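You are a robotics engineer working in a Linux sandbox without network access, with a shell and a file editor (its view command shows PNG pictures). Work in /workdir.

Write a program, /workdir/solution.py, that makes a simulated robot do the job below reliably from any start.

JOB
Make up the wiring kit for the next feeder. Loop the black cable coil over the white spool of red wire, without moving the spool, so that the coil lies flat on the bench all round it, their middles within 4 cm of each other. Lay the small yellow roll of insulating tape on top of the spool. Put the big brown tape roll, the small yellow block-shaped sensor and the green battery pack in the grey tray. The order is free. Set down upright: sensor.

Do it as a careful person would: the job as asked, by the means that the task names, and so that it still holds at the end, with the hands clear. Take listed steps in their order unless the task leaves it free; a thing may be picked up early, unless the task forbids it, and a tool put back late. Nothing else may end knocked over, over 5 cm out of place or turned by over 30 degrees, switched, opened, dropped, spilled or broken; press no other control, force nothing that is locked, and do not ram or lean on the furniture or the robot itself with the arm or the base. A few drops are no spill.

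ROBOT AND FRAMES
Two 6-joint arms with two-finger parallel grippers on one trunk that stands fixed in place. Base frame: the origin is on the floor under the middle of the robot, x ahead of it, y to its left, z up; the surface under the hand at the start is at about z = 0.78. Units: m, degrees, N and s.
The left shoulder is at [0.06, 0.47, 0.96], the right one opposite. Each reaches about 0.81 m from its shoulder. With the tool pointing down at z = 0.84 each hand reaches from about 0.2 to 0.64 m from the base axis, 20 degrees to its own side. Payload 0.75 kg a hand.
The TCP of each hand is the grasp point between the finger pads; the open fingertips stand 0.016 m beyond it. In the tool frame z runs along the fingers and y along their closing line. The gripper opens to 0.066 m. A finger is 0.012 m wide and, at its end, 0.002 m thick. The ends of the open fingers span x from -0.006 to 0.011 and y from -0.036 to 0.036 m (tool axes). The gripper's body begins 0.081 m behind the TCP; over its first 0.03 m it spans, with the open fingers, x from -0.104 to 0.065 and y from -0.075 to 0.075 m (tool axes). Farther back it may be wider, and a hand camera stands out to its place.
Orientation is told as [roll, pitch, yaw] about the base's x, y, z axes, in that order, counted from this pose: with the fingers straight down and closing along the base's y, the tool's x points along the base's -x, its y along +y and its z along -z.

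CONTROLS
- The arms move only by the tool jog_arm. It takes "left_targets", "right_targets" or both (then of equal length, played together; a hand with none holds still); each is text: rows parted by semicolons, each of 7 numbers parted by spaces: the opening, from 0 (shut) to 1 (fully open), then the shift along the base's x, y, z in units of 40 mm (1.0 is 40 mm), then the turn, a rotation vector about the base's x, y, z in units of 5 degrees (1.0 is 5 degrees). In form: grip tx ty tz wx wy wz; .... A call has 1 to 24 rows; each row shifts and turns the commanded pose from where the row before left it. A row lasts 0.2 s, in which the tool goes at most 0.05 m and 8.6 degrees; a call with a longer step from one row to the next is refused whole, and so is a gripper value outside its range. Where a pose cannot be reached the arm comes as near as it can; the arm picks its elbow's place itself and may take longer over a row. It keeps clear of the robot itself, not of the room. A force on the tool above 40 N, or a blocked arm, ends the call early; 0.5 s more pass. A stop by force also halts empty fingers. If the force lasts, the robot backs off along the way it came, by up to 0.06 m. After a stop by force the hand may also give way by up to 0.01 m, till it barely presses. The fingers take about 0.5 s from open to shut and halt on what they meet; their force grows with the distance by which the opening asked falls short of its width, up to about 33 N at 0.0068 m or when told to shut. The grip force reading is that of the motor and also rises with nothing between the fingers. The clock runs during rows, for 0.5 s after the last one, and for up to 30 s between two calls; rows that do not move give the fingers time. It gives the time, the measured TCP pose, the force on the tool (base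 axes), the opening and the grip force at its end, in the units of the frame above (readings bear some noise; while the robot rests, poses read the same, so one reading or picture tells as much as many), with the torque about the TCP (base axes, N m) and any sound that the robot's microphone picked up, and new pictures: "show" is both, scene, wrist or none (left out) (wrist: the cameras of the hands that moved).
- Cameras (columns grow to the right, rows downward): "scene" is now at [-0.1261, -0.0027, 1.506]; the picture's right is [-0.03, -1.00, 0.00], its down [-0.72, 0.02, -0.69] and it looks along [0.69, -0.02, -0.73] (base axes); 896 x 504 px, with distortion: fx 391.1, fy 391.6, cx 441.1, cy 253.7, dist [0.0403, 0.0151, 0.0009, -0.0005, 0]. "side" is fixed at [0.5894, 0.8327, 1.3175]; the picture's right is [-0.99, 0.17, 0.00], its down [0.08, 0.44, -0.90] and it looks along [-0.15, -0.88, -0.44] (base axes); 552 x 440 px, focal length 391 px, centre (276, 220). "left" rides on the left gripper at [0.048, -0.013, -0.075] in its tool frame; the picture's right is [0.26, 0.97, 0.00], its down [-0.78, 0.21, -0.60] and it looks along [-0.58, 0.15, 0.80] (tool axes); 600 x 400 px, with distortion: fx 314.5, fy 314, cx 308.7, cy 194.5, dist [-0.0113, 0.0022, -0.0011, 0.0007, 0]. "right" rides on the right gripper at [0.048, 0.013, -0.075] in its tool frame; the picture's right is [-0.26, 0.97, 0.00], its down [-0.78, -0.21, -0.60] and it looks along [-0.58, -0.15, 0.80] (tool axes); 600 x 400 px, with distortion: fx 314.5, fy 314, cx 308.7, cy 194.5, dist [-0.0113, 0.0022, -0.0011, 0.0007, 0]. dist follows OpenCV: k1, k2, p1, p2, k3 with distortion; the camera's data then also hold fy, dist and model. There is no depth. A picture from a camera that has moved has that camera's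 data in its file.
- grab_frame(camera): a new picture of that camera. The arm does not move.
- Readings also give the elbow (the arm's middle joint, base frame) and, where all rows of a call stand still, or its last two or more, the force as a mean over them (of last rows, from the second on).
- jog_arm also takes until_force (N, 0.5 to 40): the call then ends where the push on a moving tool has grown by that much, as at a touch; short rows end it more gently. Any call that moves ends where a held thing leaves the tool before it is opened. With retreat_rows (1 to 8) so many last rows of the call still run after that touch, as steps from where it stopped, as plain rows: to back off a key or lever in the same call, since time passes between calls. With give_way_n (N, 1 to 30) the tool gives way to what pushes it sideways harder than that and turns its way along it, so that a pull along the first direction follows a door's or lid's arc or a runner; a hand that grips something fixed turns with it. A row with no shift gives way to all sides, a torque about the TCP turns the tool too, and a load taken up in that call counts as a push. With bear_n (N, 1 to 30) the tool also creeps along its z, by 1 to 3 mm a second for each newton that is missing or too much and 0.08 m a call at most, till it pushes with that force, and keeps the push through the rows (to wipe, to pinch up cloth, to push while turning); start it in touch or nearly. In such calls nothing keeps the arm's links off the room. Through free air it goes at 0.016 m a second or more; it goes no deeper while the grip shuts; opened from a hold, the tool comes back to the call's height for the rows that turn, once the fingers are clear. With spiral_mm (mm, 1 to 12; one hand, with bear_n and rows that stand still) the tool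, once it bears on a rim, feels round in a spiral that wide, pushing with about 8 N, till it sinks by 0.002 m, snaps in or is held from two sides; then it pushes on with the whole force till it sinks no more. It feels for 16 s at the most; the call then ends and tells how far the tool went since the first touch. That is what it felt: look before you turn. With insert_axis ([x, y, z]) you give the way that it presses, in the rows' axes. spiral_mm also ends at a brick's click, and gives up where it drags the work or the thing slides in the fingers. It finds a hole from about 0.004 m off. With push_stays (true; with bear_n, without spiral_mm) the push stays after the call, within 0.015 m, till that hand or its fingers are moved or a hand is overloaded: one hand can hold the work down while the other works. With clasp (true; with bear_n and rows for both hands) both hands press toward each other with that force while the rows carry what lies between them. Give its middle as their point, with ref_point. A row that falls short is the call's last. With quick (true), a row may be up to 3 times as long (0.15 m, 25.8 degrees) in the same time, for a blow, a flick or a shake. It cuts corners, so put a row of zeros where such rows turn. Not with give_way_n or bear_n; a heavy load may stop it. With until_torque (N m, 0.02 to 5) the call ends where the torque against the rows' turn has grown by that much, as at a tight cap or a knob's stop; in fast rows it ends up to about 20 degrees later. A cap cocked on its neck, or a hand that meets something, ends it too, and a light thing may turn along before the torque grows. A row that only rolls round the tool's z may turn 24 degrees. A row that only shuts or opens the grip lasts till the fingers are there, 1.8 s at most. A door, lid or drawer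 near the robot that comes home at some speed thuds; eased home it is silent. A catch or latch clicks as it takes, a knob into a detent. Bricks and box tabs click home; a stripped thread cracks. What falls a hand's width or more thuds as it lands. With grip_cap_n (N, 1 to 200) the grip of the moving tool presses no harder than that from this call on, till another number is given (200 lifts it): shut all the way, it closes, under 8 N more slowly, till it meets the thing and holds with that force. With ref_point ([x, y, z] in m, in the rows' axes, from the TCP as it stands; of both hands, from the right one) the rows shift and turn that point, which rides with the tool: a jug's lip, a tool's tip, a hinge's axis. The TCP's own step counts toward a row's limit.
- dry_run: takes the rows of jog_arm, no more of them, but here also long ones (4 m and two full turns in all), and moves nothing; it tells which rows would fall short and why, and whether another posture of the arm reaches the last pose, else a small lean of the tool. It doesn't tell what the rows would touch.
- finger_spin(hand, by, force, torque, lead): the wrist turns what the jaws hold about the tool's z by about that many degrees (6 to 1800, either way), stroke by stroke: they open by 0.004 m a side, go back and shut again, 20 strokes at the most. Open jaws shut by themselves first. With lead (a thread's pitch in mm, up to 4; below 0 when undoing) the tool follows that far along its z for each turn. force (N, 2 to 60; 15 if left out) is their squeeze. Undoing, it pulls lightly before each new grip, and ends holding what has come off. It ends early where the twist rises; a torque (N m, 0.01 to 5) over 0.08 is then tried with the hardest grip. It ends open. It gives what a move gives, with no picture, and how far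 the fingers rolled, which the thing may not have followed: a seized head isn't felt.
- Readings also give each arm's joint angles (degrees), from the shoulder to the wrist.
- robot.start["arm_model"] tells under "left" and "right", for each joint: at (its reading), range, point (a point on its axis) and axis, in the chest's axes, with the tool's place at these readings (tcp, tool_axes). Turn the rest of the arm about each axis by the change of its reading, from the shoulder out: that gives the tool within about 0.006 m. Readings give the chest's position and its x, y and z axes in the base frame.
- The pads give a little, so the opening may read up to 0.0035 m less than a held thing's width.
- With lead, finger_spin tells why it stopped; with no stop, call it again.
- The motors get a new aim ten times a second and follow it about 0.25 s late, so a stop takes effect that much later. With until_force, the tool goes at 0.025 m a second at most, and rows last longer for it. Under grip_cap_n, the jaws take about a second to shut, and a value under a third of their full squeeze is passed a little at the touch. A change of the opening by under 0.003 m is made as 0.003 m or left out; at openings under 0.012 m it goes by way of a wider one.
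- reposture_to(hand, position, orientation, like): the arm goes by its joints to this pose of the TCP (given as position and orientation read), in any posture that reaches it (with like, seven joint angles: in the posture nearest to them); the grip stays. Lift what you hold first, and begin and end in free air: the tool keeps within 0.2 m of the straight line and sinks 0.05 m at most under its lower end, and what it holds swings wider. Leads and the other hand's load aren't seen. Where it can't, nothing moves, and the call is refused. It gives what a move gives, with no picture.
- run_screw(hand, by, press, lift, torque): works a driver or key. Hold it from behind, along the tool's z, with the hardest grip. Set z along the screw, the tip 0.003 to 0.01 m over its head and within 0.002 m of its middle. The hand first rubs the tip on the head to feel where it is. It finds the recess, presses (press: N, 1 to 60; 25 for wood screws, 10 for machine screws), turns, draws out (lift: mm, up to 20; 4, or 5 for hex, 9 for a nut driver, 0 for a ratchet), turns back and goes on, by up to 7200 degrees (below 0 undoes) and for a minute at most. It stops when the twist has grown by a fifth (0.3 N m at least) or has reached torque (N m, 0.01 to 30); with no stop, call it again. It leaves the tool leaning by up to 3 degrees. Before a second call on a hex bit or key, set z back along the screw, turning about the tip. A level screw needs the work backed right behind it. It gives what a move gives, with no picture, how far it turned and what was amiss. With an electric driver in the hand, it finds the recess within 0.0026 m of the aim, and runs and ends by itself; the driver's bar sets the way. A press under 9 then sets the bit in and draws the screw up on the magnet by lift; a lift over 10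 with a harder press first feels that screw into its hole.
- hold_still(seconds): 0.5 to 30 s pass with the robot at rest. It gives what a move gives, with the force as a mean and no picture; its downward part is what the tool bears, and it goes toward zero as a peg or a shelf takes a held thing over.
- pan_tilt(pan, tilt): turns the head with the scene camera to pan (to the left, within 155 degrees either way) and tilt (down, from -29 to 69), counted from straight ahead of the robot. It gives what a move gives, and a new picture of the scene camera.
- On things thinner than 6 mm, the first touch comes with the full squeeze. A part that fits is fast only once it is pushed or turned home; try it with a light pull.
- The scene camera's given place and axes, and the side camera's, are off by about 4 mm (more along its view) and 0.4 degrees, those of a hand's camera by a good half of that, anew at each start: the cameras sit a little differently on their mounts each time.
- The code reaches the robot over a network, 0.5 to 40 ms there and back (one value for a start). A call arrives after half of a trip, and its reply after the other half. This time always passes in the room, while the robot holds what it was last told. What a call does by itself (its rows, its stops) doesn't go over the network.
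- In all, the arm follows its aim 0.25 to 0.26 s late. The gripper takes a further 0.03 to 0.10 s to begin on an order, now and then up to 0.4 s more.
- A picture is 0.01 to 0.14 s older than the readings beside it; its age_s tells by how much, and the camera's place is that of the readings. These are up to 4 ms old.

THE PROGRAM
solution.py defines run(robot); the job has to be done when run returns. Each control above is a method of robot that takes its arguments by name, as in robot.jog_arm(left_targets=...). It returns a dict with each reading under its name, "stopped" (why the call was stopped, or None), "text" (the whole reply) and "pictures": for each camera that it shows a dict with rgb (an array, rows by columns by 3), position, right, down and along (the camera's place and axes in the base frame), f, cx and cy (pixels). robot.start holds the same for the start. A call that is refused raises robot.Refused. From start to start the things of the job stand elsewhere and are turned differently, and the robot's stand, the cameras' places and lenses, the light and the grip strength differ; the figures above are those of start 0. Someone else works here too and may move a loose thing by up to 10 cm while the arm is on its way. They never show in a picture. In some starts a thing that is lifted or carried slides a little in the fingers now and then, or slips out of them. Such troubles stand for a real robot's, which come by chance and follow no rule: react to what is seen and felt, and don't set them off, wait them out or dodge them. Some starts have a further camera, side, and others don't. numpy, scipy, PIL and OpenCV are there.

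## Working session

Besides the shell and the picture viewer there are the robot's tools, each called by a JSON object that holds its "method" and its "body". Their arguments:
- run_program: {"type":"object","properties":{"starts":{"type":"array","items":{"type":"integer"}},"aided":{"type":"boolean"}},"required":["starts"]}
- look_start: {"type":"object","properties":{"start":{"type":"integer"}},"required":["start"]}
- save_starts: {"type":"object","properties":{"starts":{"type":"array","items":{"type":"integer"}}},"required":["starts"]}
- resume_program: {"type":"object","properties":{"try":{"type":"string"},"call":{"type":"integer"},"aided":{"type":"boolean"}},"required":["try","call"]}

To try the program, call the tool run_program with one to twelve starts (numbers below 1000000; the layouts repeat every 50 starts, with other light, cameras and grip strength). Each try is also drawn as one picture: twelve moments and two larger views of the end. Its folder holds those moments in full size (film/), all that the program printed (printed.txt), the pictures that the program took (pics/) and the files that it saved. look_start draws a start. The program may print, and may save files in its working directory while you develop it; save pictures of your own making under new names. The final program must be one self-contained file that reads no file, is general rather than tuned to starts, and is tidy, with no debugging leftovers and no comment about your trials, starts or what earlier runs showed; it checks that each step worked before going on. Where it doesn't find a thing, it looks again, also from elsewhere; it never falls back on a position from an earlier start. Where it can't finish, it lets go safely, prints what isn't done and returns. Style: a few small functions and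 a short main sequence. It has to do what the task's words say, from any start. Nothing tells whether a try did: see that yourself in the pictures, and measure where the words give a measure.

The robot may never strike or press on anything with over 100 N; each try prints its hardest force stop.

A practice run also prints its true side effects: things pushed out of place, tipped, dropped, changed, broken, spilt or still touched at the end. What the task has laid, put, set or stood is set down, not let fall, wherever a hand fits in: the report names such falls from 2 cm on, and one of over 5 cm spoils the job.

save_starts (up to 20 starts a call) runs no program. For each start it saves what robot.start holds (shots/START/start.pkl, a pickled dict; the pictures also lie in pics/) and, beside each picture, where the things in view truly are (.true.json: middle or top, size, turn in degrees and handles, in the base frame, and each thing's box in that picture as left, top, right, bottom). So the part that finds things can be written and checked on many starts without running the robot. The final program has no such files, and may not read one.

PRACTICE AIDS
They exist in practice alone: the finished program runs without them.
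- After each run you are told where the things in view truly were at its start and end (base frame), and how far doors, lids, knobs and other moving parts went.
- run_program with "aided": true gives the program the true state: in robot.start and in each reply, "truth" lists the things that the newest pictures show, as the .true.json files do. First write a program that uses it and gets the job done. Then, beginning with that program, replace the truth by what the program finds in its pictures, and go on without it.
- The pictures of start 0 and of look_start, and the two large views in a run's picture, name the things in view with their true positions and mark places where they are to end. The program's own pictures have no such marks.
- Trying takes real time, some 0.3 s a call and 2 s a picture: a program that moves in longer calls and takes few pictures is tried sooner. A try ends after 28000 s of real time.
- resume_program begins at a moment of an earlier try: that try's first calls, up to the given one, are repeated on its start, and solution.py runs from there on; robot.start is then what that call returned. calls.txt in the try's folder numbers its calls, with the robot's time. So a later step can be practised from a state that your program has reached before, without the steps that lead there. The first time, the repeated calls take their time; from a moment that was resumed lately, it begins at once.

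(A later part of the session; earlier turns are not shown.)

View /workdir/v/a.png

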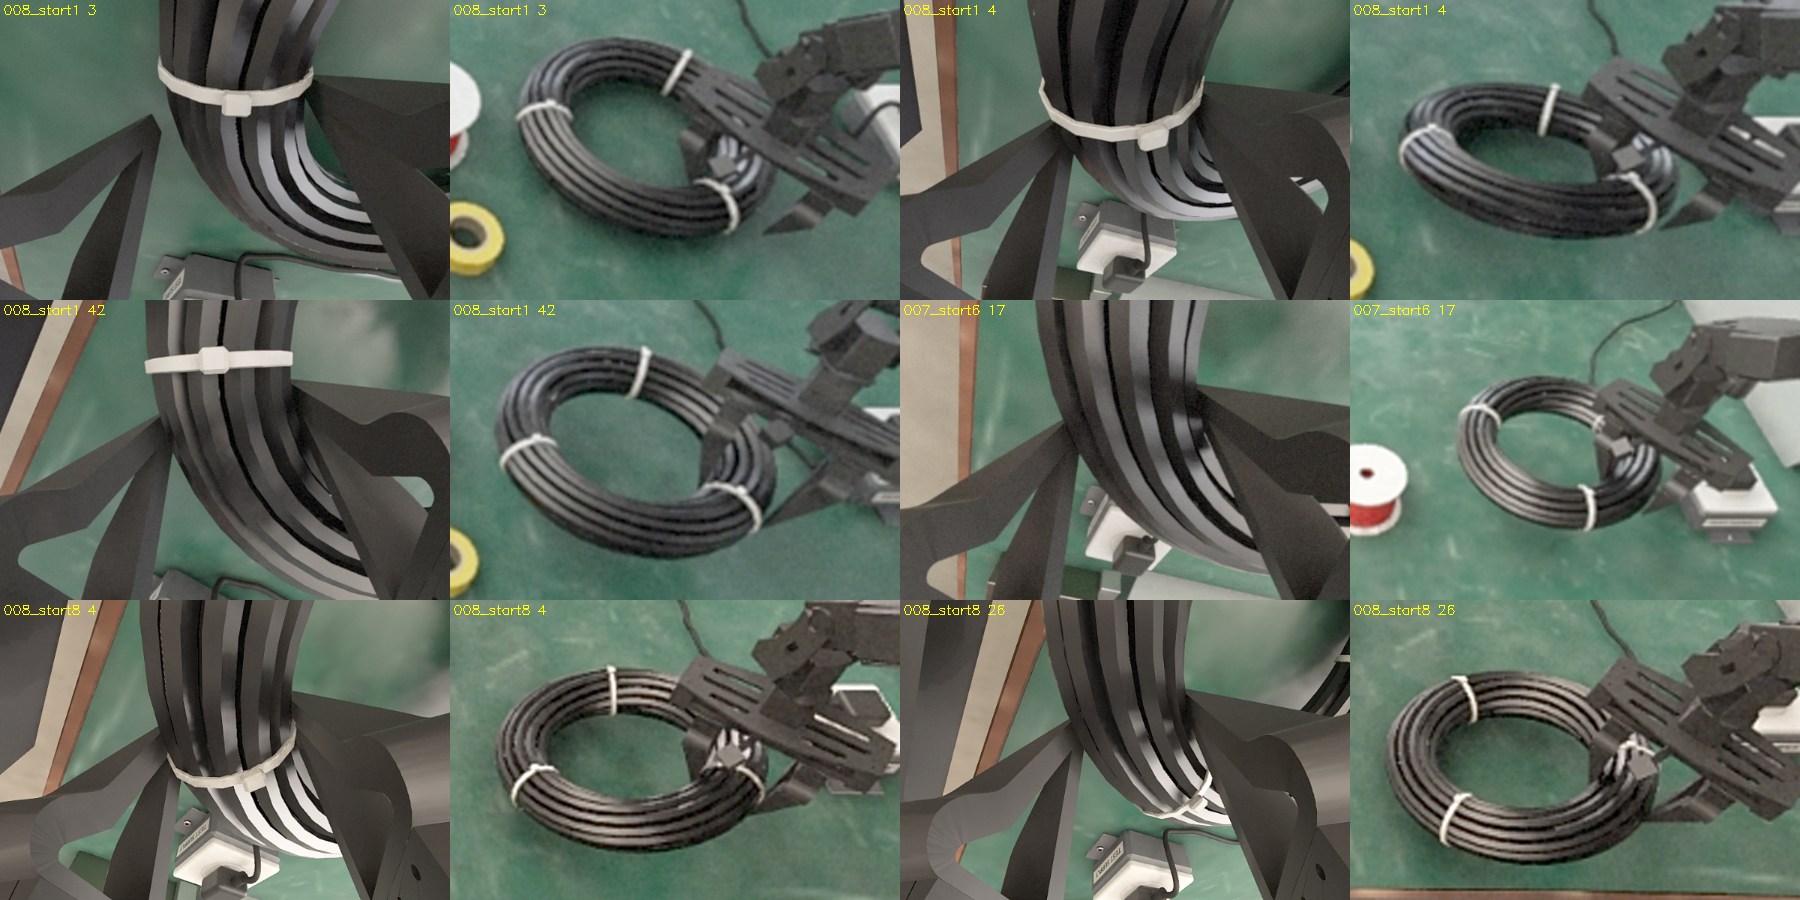

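```bash
cd /workdir; ls; wc -l src/*.py; cat mk.sh; cat ed.py; cat x1.py
```

```text
__pycache__
crops.py
dev.py
ed.py
hist
mk.sh
mont.py
p1.py
p2.py
pics
plot.py
runs
shots
solution.py
src
start0
summ.py
t1.py
t10.py
t11.py
t12.py
t2.py
t3.py
t4.py
t5.py
t6.py
t7.py
t8.py
t9.py
truth.py
v
x1.py
   88 src/a_geometry.py
  126 src/b_shapes.py
  198 src/c_vision.py
   73 src/d_build.py
  108 src/e_world.py
   55 src/exp2.py
  111 src/f_find.py
  201 src/g_plan.py
  106 src/h_arm.py
  193 src/i_job.py
   24 src/kin0.py
   68 src/z_dev.py
 1351 total
#!/bin/bash
cd /workdir
if [ "$1" = final ]; then cat src/[a-y]_*.py > solution.py; else cat src/[a-z]_*.py > solution.py; fi
python3 -m py_compile solution.py; mkdir -p hist; tar czf hist/$(date +%d%H%M%S).tgz src/*.py; wc -l solution.py
def sub(f,a,b,n=1):
    f='/workdir/src/'+[x for x in __import__('os').listdir('/workdir/src') if x.startswith(f+'_')][0]
    s=open(f).read(); assert s.count(a)>=1,(f,a); assert n==0 or s.count(a)==n,(f,a,s.count(a)); open(f,'w').write(s.replace(a,b))
def between(f,a,b,new):
    f='/workdir/src/'+[x for x in __import__('os').listdir('/workdir/src') if x.startswith(f+'_')][0]
    s=open(f).read(); i=s.index(a); j=s.index(b,i+1) if b else len(s); open(f,'w').write(s[:i]+new+s[j:])
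def _run(robot):
    world = World(robot.start); arms = {side: Arm(robot, world, side) for side in SIDES}
    for side in SIDES: world.calibrate_hand_camera(side)
    survey(robot, world, arms); arm=arms['right']; home=world.pose('coil')
    def report(tag):
        arm.take_pictures(); a=_truth(world,'coil'); t=arm.tool; c=np.array(a['centre'])
        LOG.append((_snap(world),_snap(world)))
        return f" {tag} L{len(LOG)-1} tilt {a['tilt']} z {(c[2]-t[2,3])*1000:.0f} w {world.width('right')}"
    for lean,tilt,da,h in ((0,0,27,.027),(0,0,34,.031),(0,20,40,.027),(0,35,47,.027),(8,0,20,.027),(8,0,28,.027),(8,0,5,.024),(8,20,36,.027),(5,30,55,.027),(15,0,12,.024)):
        a=bearing(SHOULDERS['right']-world.pose('coil')[:3,3])+da
        R=turn('ZYX',a+90,tilt,lean)@FINGERS_DOWN
        g=pinches(turn('Z',a)@[.091,0,h],R); g=inverse(world.pose('coil'))@shifted(g,world.pose('coil')[:3,3])
        q=joints_for('right',world.pose('coil')@g)
        if joint_margin(q)<0:
            R=turn('ZYX',a+270,-tilt,-lean)@FINGERS_DOWN
            g=pinches(turn('Z',a)@[.091,0,h],R); g=inverse(world.pose('coil'))@shifted(g,world.pose('coil')[:3,3]); q=joints_for('right',world.pose('coil')@g)
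        if joint_margin(q)<0: say('R skip',q.round()); continue
        try:
            pick_up(arm,'coil',Plan(0,'right',g,.05,None)); t0=arm.tool; s=f"R lean {lean} tilt {tilt} a {(a-_truth(world,'coil')['yaw'])%360:.0f} h {h} z {R[:2,2].round(2)}"
            arm.move(shifted(t0,UP*.06),.01); s+=report('up')
            arm.move(shifted(t0,[0,.05,.12]),.01,.028); arm.move(shifted(t0,UP*.06),.01,.028); s+=report('back')
            say(s); arm.move(t0,.003,.008); let_go(arm)
        except Setback as e: say('R',e); survey(robot,world,arms)
```

```bash
cd /workdir; cat src/a_*.py src/b_*.py src/c_*.py
```

```text
"""Makes up the wiring kit: roll, sensor and battery into the tray, tape onto the spool, coil round it.

Things are found by fitting their known shapes to the pictures: first in the head camera, then in
the hand's camera, which guides the fingers. A pose is a 4 x 4 matrix in the base frame; a thing's
pose has its origin in the middle of its foot. Lengths are in metres, angles in degrees.
"""
import collections
import itertools

import cv2
import numpy as np
from scipy.spatial.transform import Rotation

BENCH = 0.78
UP = np.array([0.0, 0.0, 1.0])


class Setback(Exception):
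    """A step did not work out; it can be tried again from a fresh look."""


# ---------------------------------------------------------------- poses

def rigid(position=(0, 0, 0), rotation=np.eye(3)):
    """Pose(s) from position(s) and rotation matrix(es)."""
    position, rotation = np.asarray(position, float), np.asarray(rotation, float)
    pose = np.zeros(np.broadcast_shapes(position.shape[:-1], rotation.shape[:-2]) + (4, 4))
    pose[..., :3, :3], pose[..., :3, 3], pose[..., 3, 3] = rotation, position, 1
    return pose


def turn(axes, *angles):
    """Rotation matrix(es) for turns about the given moving axes, such as 'ZY'."""
    angles = np.stack(np.broadcast_arrays(*angles), -1).astype(float)
    flat = Rotation.from_euler(axes, angles.reshape(-1, len(axes)), degrees=True).as_matrix()
    return flat.reshape(angles.shape[:-1] + (3, 3))


def standing(x, y, z, yaw=0.0):
    return rigid(np.stack(np.broadcast_arrays(x, y, z), -1), turn("Z", yaw))


def inverse(pose):
    return np.linalg.inv(pose)


def apply(pose, points):
    return points @ np.swapaxes(pose[..., :3, :3], -1, -2) + pose[..., None, :3, 3]


def shifted(pose, offset):
    return rigid(pose[..., :3, 3] + offset, pose[..., :3, :3])


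def step_between(start, end):
    """Shift and rotation vector (radians) that lead from one pose to another."""
    return np.r_[end[:3, 3] - start[:3, 3], Rotation.from_matrix(end[:3, :3] @ start[:3, :3].T).as_rotvec()]


def stepped(pose, step):
    return rigid(pose[:3, 3] + step[:3], Rotation.from_rotvec(step[3:]).as_matrix() @ pose[:3, :3])


def bearing(vector):
    return np.degrees(np.arctan2(vector[..., 1], vector[..., 0]))


def yaw_of(pose):
    return bearing(pose[..., :3, 0])


def tilt_of(pose):
    return np.degrees(np.arccos(np.clip(pose[..., 2, 2], -1, 1)))


def apart(first, second):
    """Distance between two poses as seen from above."""
    return np.linalg.norm(first[..., :2, 3] - second[..., :2, 3], axis=-1)


def wrapped(angle, period=360):
    return (angle + period / 2) % period - period / 2


def unit(vectors):
    return vectors / (np.linalg.norm(vectors, axis=-1, keepdims=True) + 1e-12)


# ---------------------------------------------------------------- shapes

YELLOW, BROWN, TEAL, RED, WHITE, GREY, BLACK, DARK, ANY = range(9)
NOTHING = -1


class Shape:
    """A solid built of parts; a part is a list of (outline, colour of the band up to the next one)."""

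    def __init__(self, *parts):
        quads, colours, edges = [], [], []
        for part in parts:
            loops = [loop for loop, _ in part]
            first, count, bands = len(quads), len(loops[0]), len(loops) - 1
            for band, side in itertools.product(range(bands), range(count)):
                low, high, after = loops[band], loops[band + 1], (side + 1) % count
                quads.append([low[side], low[after], high[after], high[side]])
                colours.append(part[band][1])
                face = first + band * count + side
                edges.append((low[side], low[after], face, first + (band - 1) % bands * count + side))
                edges.append((high[side], low[side], face, first + band * count + (side - 1) % count))
        quads = np.array(quads)
        self.corners = np.unique(quads.reshape(-1, 3).round(5), axis=0)
        self.colours = np.array(colours)
        self.normals = unit(np.cross(quads[:, 2] - quads[:, 0], quads[:, 3] - quads[:, 1]).round(12))
        self.levels = np.sum(self.normals * quads[:, 0], -1)
        self.fences = unit(np.cross(self.normals[:, None], np.roll(quads, -1, 1) - quads))
        self.fence_levels = np.sum(self.fences * quads, -1)
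        self.sample_edges(edges, np.ptp(self.corners, axis=0).max() / 16)

    def sample_edges(self, edges, spacing):
        points, tangents, lengths, faces = [], [], [], []
        for start, end, *pair in edges:
            length = np.linalg.norm(end - start)
            flush = self.normals[pair[0]] @ self.normals[pair[1]] > 0.9999 and np.ptp(self.colours[pair]) == 0
            if length > 1e-5 and not flush and self.normals[pair].any(1).all():
                count = int(np.ceil(length / spacing))
                points += [start + (end - start) * (k + 0.5) / count for k in range(count)]
                tangents += [(end - start) / length] * count
                lengths += [length / count] * count
                faces += [pair] * count
        self.points, self.tangents, self.lengths, self.faces = map(np.array, (points, tangents, lengths, faces))

    def hits(self, eye, points):
        """For the rays from eye through points: where they enter each face (1 at the point), else inf."""
        facing = self.normals @ eye > self.levels + 1e-9
        rays, fences = points - eye, self.fences[facing]
        with np.errstate(divide="ignore", invalid="ignore"):
            way = (self.levels[facing] - self.normals[facing] @ eye) / (rays @ self.normals[facing].T)
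            gain = (rays @ fences.reshape(-1, 3).T).reshape(len(rays), -1, 4)
            inside = np.all(fences @ eye - self.fence_levels[facing] + way[..., None] * gain > -1e-7, -1)
        return np.where(inside & (way > 0), way, np.inf), self.colours[facing]


def circle(radius, z, count=32):
    angles = np.arange(count) * 2 * np.pi / count
    return np.c_[radius * np.cos(angles), radius * np.sin(angles), np.full(count, z)]


def oblong(x, y, z):
    return np.array([[x, -y, z], [x, y, z], [-x, y, z], [-x, -y, z]], float)


def octagon(x, y, z, cut):
    return np.c_[[x, x, x - cut, cut - x, -x, -x, cut - x, x - cut], [cut - y, y - cut, y, y, y - cut, cut - y, -y, -y], [z] * 8]


def turned(*profile):
    """A round part from (radius, z, colour) points that go out, up and in again."""
    return [(circle(radius, z), colour) for radius, z, colour in profile + profile[:1]]


def block(x, y, bottom, top, bevel, colour):
    """A bevelled box with half-sides x and y."""
    sizes = [(0, 0, bottom, 0), (x - bevel, y - bevel, bottom, 0), (x, y, bottom + bevel, bevel),
             (x, y, top - bevel, bevel), (x - bevel, y - bevel, top, 0), (0, 0, top, 0)]
    return [(octagon(*size), colour) for size in sizes]


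def stacked(colour, *sizes):
    """A part with sharp corners, from (half-side x, half-side y, z) going out, up and in again."""
    return [(oblong(*size), colour) for size in sizes]


COIL_MIDDLE, COIL_TUBE, SPOOL_HEIGHT = 0.091, 0.0235, 0.064
TRAY_INSIDE, TRAY_FLOOR = (0.097, 0.067), 0.004
SHAPES = {
    "sensor": Shape(block(0.0198, 0.01, 0, 0.0328, 0.002, YELLOW),
                    stacked(ANY, (0, 0, 0.0328), (0.01, 0.006, 0.0328), (0.01, 0.006, 0.034), (0, 0, 0.034))),
    "battery": Shape(block(0.035, 0.0225, 0, 0.021, 0.005, DARK), block(0.0338, 0.0215, 0.019, 0.048, 0.005, TEAL)),
    "roll": Shape(turned((0.0375, 0, BROWN), (0.0485, 0, BROWN), (0.0503, 0.002, BROWN), (0.0503, 0.046, BROWN),
                         (0.0485, 0.048, BROWN), (0.0375, 0.048, BROWN))),
    "tape": Shape(turned((0.0168, 0, ANY), (0.02, 0, YELLOW), (0.0309, 0, YELLOW), (0.0309, 0.0188, YELLOW),
                         (0.02, 0.0188, ANY), (0.0168, 0.0188, ANY))),
    "spool": Shape(turned((0.009, 0, WHITE), (0.0498, 0, WHITE), (0.0498, 0.003, WHITE), (0.0445, 0.003, RED),
                          (0.0445, 0.061, WHITE), (0.0498, 0.061, WHITE), (0.0498, 0.064, WHITE), (0.009, 0.064, ANY))),
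    "coil": Shape(turned(*[(COIL_MIDDLE + COIL_TUBE * np.sin(a), 0.025 - COIL_TUBE * np.cos(a), BLACK)
                           for a in np.arange(16) * np.pi / 8])),
    "stamp": Shape(stacked(BROWN, (0, 0, 0.005), (0.031, 0.015, 0.005), (0.031, 0.015, 0.022), (0, 0, 0.022)),
                   turned((0, 0.022, BROWN), (0.007, 0.022, BROWN), (0.007, 0.058, BROWN), (0.015, 0.066, BROWN),
                          (0.013, 0.075, BROWN), (0.006, 0.078, BROWN), (0, 0.078, BROWN))),
    "tray": Shape(stacked(GREY, (0, 0, 0), (0.1, 0.07, 0), (0.1, 0.07, 0.03), (0.097, 0.067, 0.03),
                          (0.097, 0.067, 0.004), (0, 0, 0.004))),
}
ROUND = ("roll", "tape", "spool", "coil")
# For keeping clear: a rectangle's half-sides, how far inside and outside of it the solid lies, its height, its rounding.
BULKS = {"sensor": (0.02, 0.01, 1, 0, 0.035, 0), "battery": (0.035, 0.0225, 1, 0, 0.048, 0.004),
         "stamp": (0.031, 0.015, 1, 0, 0.078, 0), "tray": (0.1, 0.07, 0.005, 0, 0.03, 0),
         "roll": (0, 0, -0.0375, 0.0503, 0.048, 0), "tape": (0, 0, -0.0168, 0.031, 0.019, 0),
         "berth": (0, 0, 1, 0.0503, 0.048, 0), "spool": (0, 0, 1, 0.05, 0.064, 0),
         "coil": (0, 0, -0.066, 0.116, 0.05, 0.022)}


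def outside_rectangle(points, half_sides):
    beyond = np.abs(points) - half_sides
    return np.linalg.norm(np.maximum(beyond, 0), axis=-1) + np.minimum(beyond.max(-1), 0)


def distance_to(name, pose, points):
    """Distance of points from a thing; negative inside it."""
    x, y, inside, outside, height, rounding = BULKS[name]
    local = (points - pose[:3, 3]) @ pose[:3, :3]
    section = np.stack([outside_rectangle(local[..., :2], (x, y)) - (outside - inside) / 2, local[..., 2] - height / 2], -1)
    return outside_rectangle(section, np.array([outside + inside, height]) / 2 - rounding) - rounding


# ---------------------------------------------------------------- seeing

def ramp(value, low, high):
    """0 at low, 1 at high."""
    return np.clip((value - low) / (high - low), 0, 1)


def colour_maps(image):
    """How well each pixel goes with each of the colours, from 0 to 1."""
    hue, saturation, value = cv2.split(cv2.cvtColor(image, cv2.COLOR_RGB2HSV))
    red, green, blue = cv2.split(image)
    greenness = (2 * green - red - blue) / (2 * green + red + blue + 0.3)
    vivid = ramp(saturation, 0.2, 0.4) * ramp(value, 0.06, 0.14)
    neutral = ramp(greenness, 0.065, 0.025) * ramp(saturation * value, 0.24, 0.14)
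    return np.stack([
        vivid * ramp(hue, 34, 43) * ramp(hue, 80, 66),
        vivid * ramp(hue, 12, 20) * ramp(hue, 52, 43),
        ramp(greenness, 0.02, 0.06) * ramp(hue, 125, 148) * ramp(hue, 205, 185),
        vivid * ramp(np.abs(wrapped(hue)), 22, 12),
        ramp(saturation, 0.36, 0.2) * ramp(value, 0.3, 0.55) * ramp(greenness, 0.07, 0.03),
        neutral * ramp(value, 0.9, 0.7),
        neutral * ramp(value, 0.75, 0.35),
        ramp(value, 0.28, 0.16),
        np.ones_like(hue)]).astype(np.float32)


class View:
    """One picture with its lens distortion taken out, and what of the robot is in the way in it."""

    def __init__(self, picture, name):
        self.name = name
        self.focal = np.array([picture["f"], picture.get("fy", picture["f"])])
        self.centre = np.array([picture["cx"], picture["cy"]])
        lens = np.array([[self.focal[0], 0, self.centre[0]], [0, self.focal[1], self.centre[1]], [0, 0, 1]])
        rgb = np.asarray(picture["rgb"], np.float32) / 255
        rgb = cv2.undistort(rgb, lens, np.asarray(picture.get("dist", np.zeros(5)), float))
        self.image = cv2.GaussianBlur(rgb, (0, 0), 0.7)
        self.colours = colour_maps(self.image)

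    def set_camera(self, camera, robot_parts):
        self.camera, self.eye = camera, camera[:3, 3]
        clear = np.ones(self.image.shape[:2], np.uint8)
        for corners in robot_parts:
            cv2.fillConvexPoly(clear, cv2.convexHull(self.project(corners).astype(np.int32)), 0)
        self.clear = cv2.erode(clear, np.ones((7, 7)), borderValue=0)

    def project(self, points):
        local = (points - self.eye) @ self.camera[:3, :3]
        return self.centre + self.focal * local[..., :2] / np.maximum(local[..., 2:], 0.005)

    def nearest(self, pixels):
        height, width = self.clear.shape
        return np.clip(pixels[..., 1] + 0.5, 0, height - 1).astype(int), np.clip(pixels[..., 0] + 0.5, 0, width - 1).astype(int)

    def pixels_per_metre(self, pose):
        return self.focal[0] / max((pose[:3, 3] - self.eye) @ self.camera[:3, 2], 0.05)


class Outline:
    """The edge points of a shape that a view should show, with the colours on their two sides."""

    def __init__(self, view, shape, pose, others=()):
        eye = apply(inverse(pose), view.eye[None])[0]
        facing = (shape.normals @ eye > shape.levels)[shape.faces]
        normals, colours = shape.normals[shape.faces], shape.colours[shape.faces]
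        border = facing[:, 0] != facing[:, 1]
        crease = facing.all(1) & ((np.sum(normals[:, 0] * normals[:, 1], -1) < 0.8) | (colours[:, 0] != colours[:, 1]))
        chosen = np.flatnonzero(border | crease)
        side = np.where(facing[chosen, 0] & ~(crease[chosen] & (colours[chosen, 0] == ANY)), 0, 1)
        inward = np.cross(normals[chosen, side], shape.tangents[chosen]) * (1 - 2 * side)[:, None]
        points = apply(pose, shape.points[chosen])
        pixels = view.project(points)
        along = view.project(points + shape.tangents[chosen] @ pose[:3, :3].T * 1e-4) - pixels
        across = unit(along)[:, ::-1] * [1, -1]
        across *= np.sign(np.sum(across * (pixels - view.project(points + inward @ pose[:3, :3].T * 1e-4)), -1))[:, None]
        weight = np.linalg.norm(along, axis=-1) * 1e4 * shape.lengths[chosen]
        beyond = points + (across @ view.camera[:3, :2].T) * 0.0004
        seen, behind = self.look_past(view, beyond, [(shape, pose), *others])
        outer = np.where(crease[chosen], colours[chosen, 1 - side], behind)
        inner = colours[chosen, side]
        seen &= (inner != ANY) | (outer != ANY)
        self.points, self.pixels, self.across = points[seen], pixels[seen], across[seen]
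        self.inner, self.outer, self.weight = inner[seen], outer[seen], weight[seen]
        self.weight *= np.where((self.inner == self.outer) | (self.inner == ANY), 0.35, 1)
        self.whole = self.weight.sum() + 1e-9

    def thin_out(self, count):
        """Keeps so many points of equal weight."""
        if len(self.points) > count:
            kept = np.searchsorted(np.cumsum(self.weight), (np.arange(count) + 0.5) / count * self.weight.sum())
            self.points, self.across, self.inner, self.outer = (
                values[kept] for values in (self.points, self.across, self.inner, self.outer))
            self.weight = np.full(count, self.whole / count)

    @staticmethod
    def look_past(view, points, things):
        """Which points are in sight, and the colour of what lies behind each."""
        first, colour = np.full(len(points), np.inf), np.full(len(points), NOTHING)
        for shape, pose in things:
            local = inverse(pose)
            way, colours = shape.hits(apply(local, view.eye[None])[0], apply(local, points))
            if way.size:
                closer = way.min(1) < first
                first, colour = np.where(closer, way.min(1), first), np.where(closer, colours[way.argmin(1)], colour)
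        return (first - 1) * np.linalg.norm(points - view.eye, axis=-1) > -0.0025, colour

    def agreement(self, view, pixels, reach):
        """For candidate places (points x n x 2) of the edges: do the colours on both sides fit, and is the view free?"""
        inside = view.nearest(pixels - self.across[:, None] * reach)
        outside = view.nearest(pixels + self.across[:, None] * reach)
        inner, outer = self.inner[:, None], self.outer[:, None]
        telling = np.where((inner == TEAL) | (inner == ANY), 0, 0.8)
        beyond = np.where(outer == NOTHING, 1 - telling * view.colours[(inner, *outside)], view.colours[(outer, *outside)])
        change = np.linalg.norm(view.image[inside] - view.image[outside], axis=-1) / \
            (0.15 + (view.image[inside] + view.image[outside]).mean(-1))
        free = view.clear[inside] * view.clear[outside]
        return view.colours[(inner, *inside)] * beyond, change, free


def nearest_edges(view, outline, span):
    """How far along its normal each outline point finds its edge in the picture, and how surely."""
    offsets = np.arange(-span - 1, span + 1.1, 0.5)
    pixels = outline.pixels[:, None] + outline.across[:, None] * offsets[:, None]
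    sideways = outline.across[:, None, ::-1] * [1, -1]
    profile = sum(cv2.remap(view.image, (pixels + k * sideways).astype(np.float32), None, cv2.INTER_LINEAR)
                  for k in (-1.5, 0, 1.5)) / 3
    slope = np.linalg.norm(np.gradient(profile, 0.5, axis=1), axis=-1) / (0.15 + 2 * profile.mean(-1))
    peak = np.zeros_like(slope, bool)
    peak[:, 1:-1] = (slope[:, 1:-1] >= slope[:, :-2]) & (slope[:, 1:-1] > slope[:, 2:])
    fits, _, free = outline.agreement(view, pixels, 2.0)
    strength = peak * fits * free * slope**2 / (slope**2 + 0.03**2)
    best = np.argmax(strength * np.exp(-0.5 * (offsets / span)**2), 1).clip(1, len(offsets) - 2)
    rows = np.arange(len(best))
    before, at, after = (slope[rows, best + k] for k in (-1, 0, 1))
    fine = np.clip(0.25 * (before - after) / np.minimum(before - 2 * at + after, -1e-9), -0.25, 0.25)
    return offsets[best] + fine, strength[rows, best], free[:, len(offsets) // 2]


def pixel_slopes(view, outline, origin):
    """How the edge points move along their normals with a shift and a turn about origin."""
    local = (outline.points - view.eye) @ view.camera[:3, :3]
    scaled = outline.across * view.focal / local[:, 2:]
    slope = np.c_[scaled, -np.sum(scaled * local[:, :2], -1) / local[:, 2]] @ view.camera[:3, :3].T
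    return np.c_[slope, np.cross(outline.points - origin, slope)]


class Sighting:
    """A fitted pose; match is the share of its visible edges that were found, shown the share in sight."""

    def __init__(self, pose, match=0.0, shown=0.0, information=None):
        self.pose, self.match, self.shown, self.information = pose, match, shown, information


def doubt(level, height, tilt, yaw):
    """Covariance of a pose that is known within these standard deviations."""
    return np.diag(np.r_[level, level, height, np.radians([tilt, tilt, yaw])]**2)


def fit(view, shape, pose, information, others=(), spans=(5, 4, 3, 2, 2), prior=None):
    """Draws the shape's outline onto the edges in the picture, held toward the prior pose."""
    prior = pose if prior is None else prior
    for span in spans:
        outline = Outline(view, shape, pose, others)
        if len(outline.points) < 6:
            return Sighting(pose)
        offset, strength, free = nearest_edges(view, outline, span)
        slopes = pixel_slopes(view, outline, pose[:3, 3])
        weight = strength * outline.weight * min(0.12, 30 / ((outline.weight * free).sum() + 1e-9))
        step, pull = np.zeros(6), information @ step_between(pose, prior)
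        for scale in (0.7 * span, 0.5 * span, 0.4 * span):
            robust = weight / (1 + ((offset - slopes @ step) / scale)**2)**2
            learnt = slopes.T @ (slopes * robust[:, None])
            step = np.linalg.solve(learnt + information, slopes.T @ (offset * robust) + pull)
        pose = stepped(pose, step)
    found = strength / (1 + ((offset - slopes @ step) / 1.5)**4)
    visible = (outline.weight * free).sum()
    return Sighting(pose, (found * outline.weight).sum() / (visible + 1e-9), visible / outline.whole, learnt)


def search(view, shape, pose, radius, yaws, others=(), count=3):
    """Scores and poses of the best places within radius of the given pose, turned by one of the yaws."""
    scale = view.pixels_per_metre(pose)
    pitch = max(1.5 / scale, radius / 14, 0.002)
    steps = np.arange(-int(radius / pitch), int(radius / pitch) + 1) * pitch
    shifts = np.array([(x, y, 0) for x in steps for y in steps])
    poses = [rigid(pose[:3, 3], turn("Z", yaw) @ pose[:3, :3]) for yaw in yaws]
    scores = np.zeros((len(poses), len(shifts)), np.float32)
    for score, candidate in zip(scores, poses):
        outline = Outline(view, shape, candidate, others)
        outline.thin_out(48)
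        pixels = view.project(outline.points[:, None] + shifts)
        fits, change, free = outline.agreement(view, pixels, max(1.5, 0.9 * pitch * scale))
        score += outline.weight @ (fits * free * change / (change + 0.12)) / (outline.weight @ free + 0.25 * outline.whole)
    best = scores.max(0)
    peaks = np.flatnonzero(best == cv2.dilate(best.reshape(len(steps), -1), np.ones((5, 5))).ravel())
    return [(best[k], shifted(poses[scores[:, k].argmax()], shifts[k])) for k in peaks[np.argsort(-best[peaks])[:count]]]
```

```bash
cd /workdir; cat src/d_*.py src/e_*.py src/f_*.py
```

```text
# ---------------------------------------------------------------- the robot's build

SIDES = ("left", "right")
SHOULDERS = {"left": np.array([0.06, 0.47, 0.96]), "right": np.array([0.06, -0.47, 0.96])}
UPPER_ARM, FOREARM, HAND, FULL_OPENING = 0.30594, 0.3, 0.1997, 0.066
FINGERS_DOWN = np.diag([-1.0, 1.0, -1.0])
FLANGE = np.array([[0.0, 0, 1], [0, 1, 0], [-1, 0, 0]])
# Joints: bearing of the arm, rise of the upper arm, bend of the elbow, then the wrist's roll, pitch and spin.
JOINTS_LOW, JOINTS_HIGH = np.array([-150, 12, 20, -150, 10, -165]), np.array([150, 150, 155, 150, 120, 165])
# Cross-sections of a finger and of its knuckle: z, least x, greatest x, thickness.
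FINGER = [(0.016, -0.0017, 0.0085, 0.001), (-0.022, -0.0095, 0.0165, 0.0157), (-0.06, -0.02, 0.0255, 0.021)]
KNUCKLE = [(-0.0445, 0.0, 0.027, 0.045), (-0.06, 0.0, 0.029, 0.045)]


def elbow_and_wrist(side, joints):
    upper, fore = turn("ZY", joints[..., 0], -joints[..., 1]), turn("ZY", joints[..., 0], joints[..., 2] - joints[..., 1])
    elbow = SHOULDERS[side] + UPPER_ARM * upper[..., 0]
    return elbow, rigid(elbow + FOREARM * fore[..., 0], fore)


def tool_at(side, joints):
    wrist = elbow_and_wrist(side, joints)[1]
    rotation = wrist[..., :3, :3] @ turn("XYX", *np.moveaxis(joints[..., 3:], -1, 0)) @ FLANGE
    return rigid(wrist[..., :3, 3] + HAND * rotation[..., 2], rotation)


def joints_for(side, tool):
    wrist = tool[..., :3, 3] - HAND * tool[..., :3, 2] - SHOULDERS[side]
    bend = np.arccos(np.clip((np.sum(wrist**2, -1) - UPPER_ARM**2 - FOREARM**2) / (2 * UPPER_ARM * FOREARM), -1, 1))
    rise = np.arcsin(unit(wrist)[..., 2]) + np.arctan2(FOREARM * np.sin(bend), UPPER_ARM + FOREARM * np.cos(bend))
    rest = np.swapaxes(turn("ZY", bearing(wrist), np.degrees(bend - rise)), -1, -2) @ tool[..., :3, :3] @ FLANGE.T
    return np.degrees(np.stack([np.radians(bearing(wrist)), rise, bend, np.arctan2(rest[..., 1, 0], -rest[..., 2, 0]),
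                                np.arccos(np.clip(rest[..., 0, 0], -1, 1)), np.arctan2(rest[..., 0, 1], rest[..., 0, 2])], -1))


def joint_margin(joints):
    return np.minimum(joints - JOINTS_LOW, JOINTS_HIGH - joints).min(-1)


def read_pose(reply, side):
    return rigid(reply[side + "_position"], turn("ZYX", *reply[side + "_orientation"][::-1]) @ FINGERS_DOWN)


def finger_sections(sections, width, sign):
    return [oblong((high - low) / 2, thickness / 2, z) + [(high + low) / 2, sign * (width + thickness) / 2, 0]
            for z, low, high, thickness in sections]


def fingertips(width):
    """The front half of both fingers, as a shape in the tool frame."""
    parts = []
    for sign in (-1, 1):
        tip, root = finger_sections(FINGER[:2], width, sign)
        parts.append([(loop, DARK) for loop in (np.tile(root.mean(0), (4, 1)), root, tip, np.tile(tip.mean(0), (4, 1)))])
    return Shape(*parts)


def finger_corners(tool, width):
    """Corners of the convex parts that hide things from the hand's own camera."""
    return [apply(tool, np.vstack(finger_sections(sections, width, sign)))
            for sections in (FINGER, KNUCKLE) for sign in (-1, 1)]


def arm_corners(side, tool, width):
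    """Corners of the convex parts of an arm that hide things from the head camera."""
    elbow, wrist = elbow_and_wrist(side, joints_for(side, tool))
    cube = np.array(list(itertools.product((-1, 1), repeat=3)))
    links = [np.vstack([start + 0.03 * cube, end + 0.03 * cube])
             for start, end in ((SHOULDERS[side], elbow), (elbow, wrist[:3, 3]))]
    body = [cube * [0.045, 0.08, 0.025] + [0.015, 0, -0.085], cube * [0.06, 0.035, 0.065] + [-0.015, 0, -0.16]]
    return links + [apply(tool, corners) for corners in body] + finger_corners(tool, width)


# ---------------------------------------------------------------- knowing

class World:
    """One Kalman filter for the things' poses, the arms' joint offsets and the errors of the camera mounts."""

    def __init__(self, reply):
        self.reply = reply
        blocks = [*SIDES, *(camera + " camera" for camera in (*SIDES, "scene")), *SHAPES]
        self.slots = {block: slice(6 * k, 6 * k + 6) for k, block in enumerate(blocks)}
        self.state, self.covariance = np.zeros(6 * len(blocks)), np.zeros((6 * len(blocks),) * 2)
        self.poses, self.holders, self.seen_from_head = {}, {}, set()
        for side in SIDES:
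            self.loosen(side, np.diag([1.3, 0.6, 0.6, 3, 1.3, 2.7])**2)
            self.loosen(side + " camera", doubt(0.0022, 0.0022, 0.25, 0.25))
        self.loosen("scene camera", doubt(0.004, 0.006, 0.4, 0.4))

    def loosen(self, block, covariance):
        self.covariance[self.slots[block], self.slots[block]] += covariance

    def assume(self, name, pose, covariance, holder=None):
        """Starts a thing afresh; the pose of a held thing is given in the tool frame."""
        slot = self.slots[name]
        self.covariance[slot], self.covariance[:, slot], self.state[slot] = 0, 0, 0
        self.loosen(name, covariance)
        self.poses[name], self.holders[name] = pose, holder
        self.seen_from_head.discard(name)

    def forget(self, name):
        self.poses.pop(name, None)
        self.holders.pop(name, None)

    def offsets(self, side):
        return self.state[self.slots[side]]

    def width(self, side):
        return self.reply[side + "_gripper_width"]

    def tool(self, side, state=None):
        """Where a hand truly is."""
        state = self.state if state is None else state
        return tool_at(side, joints_for(side, read_pose(self.reply, side)) + state[self.slots[side]])

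    def pose(self, name, state=None):
        """Where a thing, or the fingers of a hand, truly are."""
        state = self.state if state is None else state
        if name in SIDES:
            return self.tool(name, state)
        pose = stepped(self.poses[name], state[self.slots[name]])
        return self.tool(self.holders[name], state) @ pose if self.holders[name] else pose

    def camera(self, camera, state=None):
        state = self.state if state is None else state
        picture = self.reply["pictures"][camera]
        axes = Rotation.from_matrix(np.column_stack([picture[key] for key in ("right", "down", "along")])).as_matrix()
        pose = rigid(picture["position"], axes) @ stepped(np.eye(4), state[self.slots[camera + " camera"]])
        return self.tool(camera, state) @ inverse(read_pose(self.reply, camera)) @ pose if camera in SIDES else pose

    def others(self, name):
        return [(SHAPES[other], self.pose(other)) for other in self.poses if other != name]

    def view(self, camera, masked=True):
        view = View(self.reply["pictures"][camera], camera)
        self.aim(view, masked)
        return view

    def aim(self, view, masked=True):
        """Gives a view of the latest reply the camera's best known place."""
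        if view.name in SIDES:
            parts = finger_corners(self.tool(view.name), self.width(view.name))
        else:
            parts = [corners for side in SIDES for corners in arm_corners(side, self.tool(side), self.width(side))]
        view.set_camera(self.camera(view.name), parts if masked else [])

    def expectation(self, view, name):
        """How a thing's pose in a view depends on the state, and the covariance of that pose."""
        pose, slopes = self.pose(name), np.zeros((6, len(self.state)))
        for block in {name, view.name + " camera", view.name, self.holders.get(name)} & set(self.slots):
            for k in range(len(self.state))[self.slots[block]]:
                state = self.state.copy()
                state[k] += 1e-5
                apparent = view.camera @ inverse(self.camera(view.name, state)) @ self.pose(name, state)
                slopes[:, k] = step_between(pose, apparent) / 1e-5
        if view.name in (name, self.holders.get(name)):
            play = doubt(0.0005, 0.0005, 0.3, 0.3)
        else:
            play = doubt(0.0012, 0.0012, 0.4, 0.4)
        return slopes, slopes @ self.covariance @ slopes.T + play

    def learn(self, view, name, shape, start, least_match, spans=(4, 3, 2, 2)):
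        """Fits a thing to a view from the start pose on, and takes the result into the filter."""
        slopes, covariance = self.expectation(view, name)
        expected, information = self.pose(name), inverse(covariance)
        sighting = fit(view, shape, start, information, [] if name in SIDES else self.others(name), spans, expected)
        if sighting.match >= least_match:
            gain = self.covariance @ slopes.T @ information
            self.state += gain @ step_between(expected, sighting.pose)
            self.covariance -= gain @ (covariance - inverse(information + sighting.information)) @ gain.T
            self.aim(view)
            if view.name == "scene":
                self.seen_from_head.add(name)
        return sighting

    def calibrate_hand_camera(self, side):
        """Finds the camera's place on the hand from the fingertips in its picture."""
        view = self.view(side, masked=False)
        return self.learn(view, side, fingertips(self.width(side)), self.tool(side), 0.15, (24, 16, 10, 6, 4, 3, 2))


# ---------------------------------------------------------------- finding

SEARCH_ORDER = ("spool", "coil", "roll", "tape", "tray", "stamp", "battery", "sensor")
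BENCH_TILES = [(x, y) for x in (0.27, 0.47, 0.67) for y in (-0.5, -0.3, -0.1, 0.1, 0.3, 0.5)]
LEAST_MATCH, GOOD_MATCH = 0.25, 0.42


def in_tray(world, pose):
    return "tray" in world.poses and outside_rectangle((inverse(world.pose("tray")) @ pose)[:2, 3], TRAY_INSIDE) < 0


def support_level(world, name, pose):
    """Height of what a thing at this place rests on."""
    if name == "tape" and "spool" in world.poses and apart(pose, world.pose("spool")) < 0.045:
        return BENCH + SPOOL_HEIGHT
    return BENCH + TRAY_FLOOR * (name != "tray" and in_tray(world, pose))


def set_on(name, pose, level):
    """The pose turned to rest on its lowest face, at this level."""
    sides = np.vstack([pose[:3, :3].T, -pose[:3, :3].T])
    rotation = Rotation.align_vectors([UP], [sides[sides[:, 2].argmax()]])[0].as_matrix() @ pose[:3, :3]
    return rigid([*pose[:2, 3], level - (SHAPES[name].corners @ rotation[2]).min()], rotation)


def overlaps(world, name, pose):
    points = apply(pose, SHAPES[name].points)
    return any(distance_to(other, world.pose(other), points).min() < -0.0055 for other in world.poses if other != name)


def quality(sighting):
    return sighting.match * min(1, sighting.shown / 0.4)


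def best_near(world, view, name, guess, covariance, yaws):
    """The best fit within 2 cm of a guess."""
    others, shape = world.others(name), SHAPES[name]
    starts = [pose for _, pose in search(view, shape, guess, 0.02, [0] if name in ROUND else yaws, others, 2)]
    spans = (4, 3, 2, 2) if view.name == "scene" else (10, 7, 5, 3, 2, 2)
    return max((fit(view, shape, pose, inverse(covariance), others, spans) for pose in starts), key=quality)


def best_anywhere(world, view, name, guesses, covariance):
    """The best fit within 11 cm of any of the guesses, turned in any way, that is clear of the other things."""
    yaws = [0] if name in ROUND else np.arange(0, 180, 15 if name == "tray" or view.name in SIDES else 36)
    found = [entry for guess in guesses for entry in search(view, SHAPES[name], guess, 0.11, yaws, count=4)]
    poses = [pose for _, pose in sorted(found, key=lambda entry: -entry[0]) if not overlaps(world, name, pose)][:5]
    sightings = [best_near(world, view, name, pose, covariance, np.arange(-45, 46, 15)) for pose in poses]
    return max((each for each in sightings if not overlaps(world, name, each.pose)), key=quality, default=Sighting(None))


def start_afresh(world, view, name, sighting):
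    pose = set_on(name, sighting.pose, support_level(world, name, sighting.pose))
    world.assume(name, pose, doubt(0.02, 0.0005, 0.3, 0.1 if name in ROUND else 20))
    world.learn(view, name, SHAPES[name], sighting.pose, LEAST_MATCH)


def find(world, view, name):
    """Searches the whole bench for a thing."""
    guesses = [standing(x, y, BENCH) for x, y in BENCH_TILES]
    if name == "tape" and "spool" in world.poses:
        guesses.append(shifted(world.pose("spool"), UP * SPOOL_HEIGHT))
    sighting = best_anywhere(world, view, name, guesses, doubt(0.02, 0.004, 0.6, 20))
    if quality(sighting) >= 0.36:
        start_afresh(world, view, name, sighting)
    return quality(sighting)


def share_in_sight(world, view, name):
    """The share of a thing's outline that a view should show."""
    alone, among = (Outline(view, SHAPES[name], world.pose(name), others) for others in ((), world.others(name)))
    return among.weight @ view.clear[view.nearest(among.pixels)] / alone.whole


def track(world, view, name):
    """Follows a thing that stands somewhere: 'there', 'moved', 'gone' or 'hidden'."""
    if share_in_sight(world, view, name) < 0.3:
        return "hidden"
    expected, covariance = world.pose(name), world.expectation(view, name)[1]
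    loose = covariance + doubt(0.015, 0, 0, 15)
    sighting = best_near(world, view, name, expected, loose, (-12, 0, 12))
    if quality(sighting) < GOOD_MATCH:
        farther = best_anywhere(world, view, name, [expected], loose)
        if quality(farther) > max(quality(sighting) + 0.1, 0.33):
            sighting = farther
    if quality(sighting) < LEAST_MATCH:
        return "gone"
    step = step_between(expected, sighting.pose) * [1, 1, 1, 1, 1, name not in ROUND]
    if step @ inverse(covariance + inverse(inverse(loose) + sighting.information)) @ step > 30:
        start_afresh(world, view, name, sighting)
        return "moved"
    if view.name in SIDES or name not in world.seen_from_head:
        world.learn(view, name, SHAPES[name], sighting.pose, LEAST_MATCH)
    return "there"


def grip_doubt(held, scale):
    """Covariance of a thing in the fingers: it slides along the pads and pivots between them."""
    lever = np.eye(6)
    lever[:3, 3:] = np.cross(np.eye(3), held[:3, 3]).T
    return lever @ np.diag(np.r_[0.002, 0.0007, 0.002, np.radians([2.5, 3, 2.5])] * scale)**2 @ lever.T


def track_held(world, view, name):
    """Follows a thing in the fingers."""
    if share_in_sight(world, view, name) < 0.15:
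        return "hidden"
    spans = (5, 4, 3, 2, 2) if view.name == "scene" else (20, 14, 10, 7, 5, 3, 2, 2)
    return "there" if world.learn(view, name, SHAPES[name], world.pose(name), 0.2, spans).match >= 0.2 else "gone"
```

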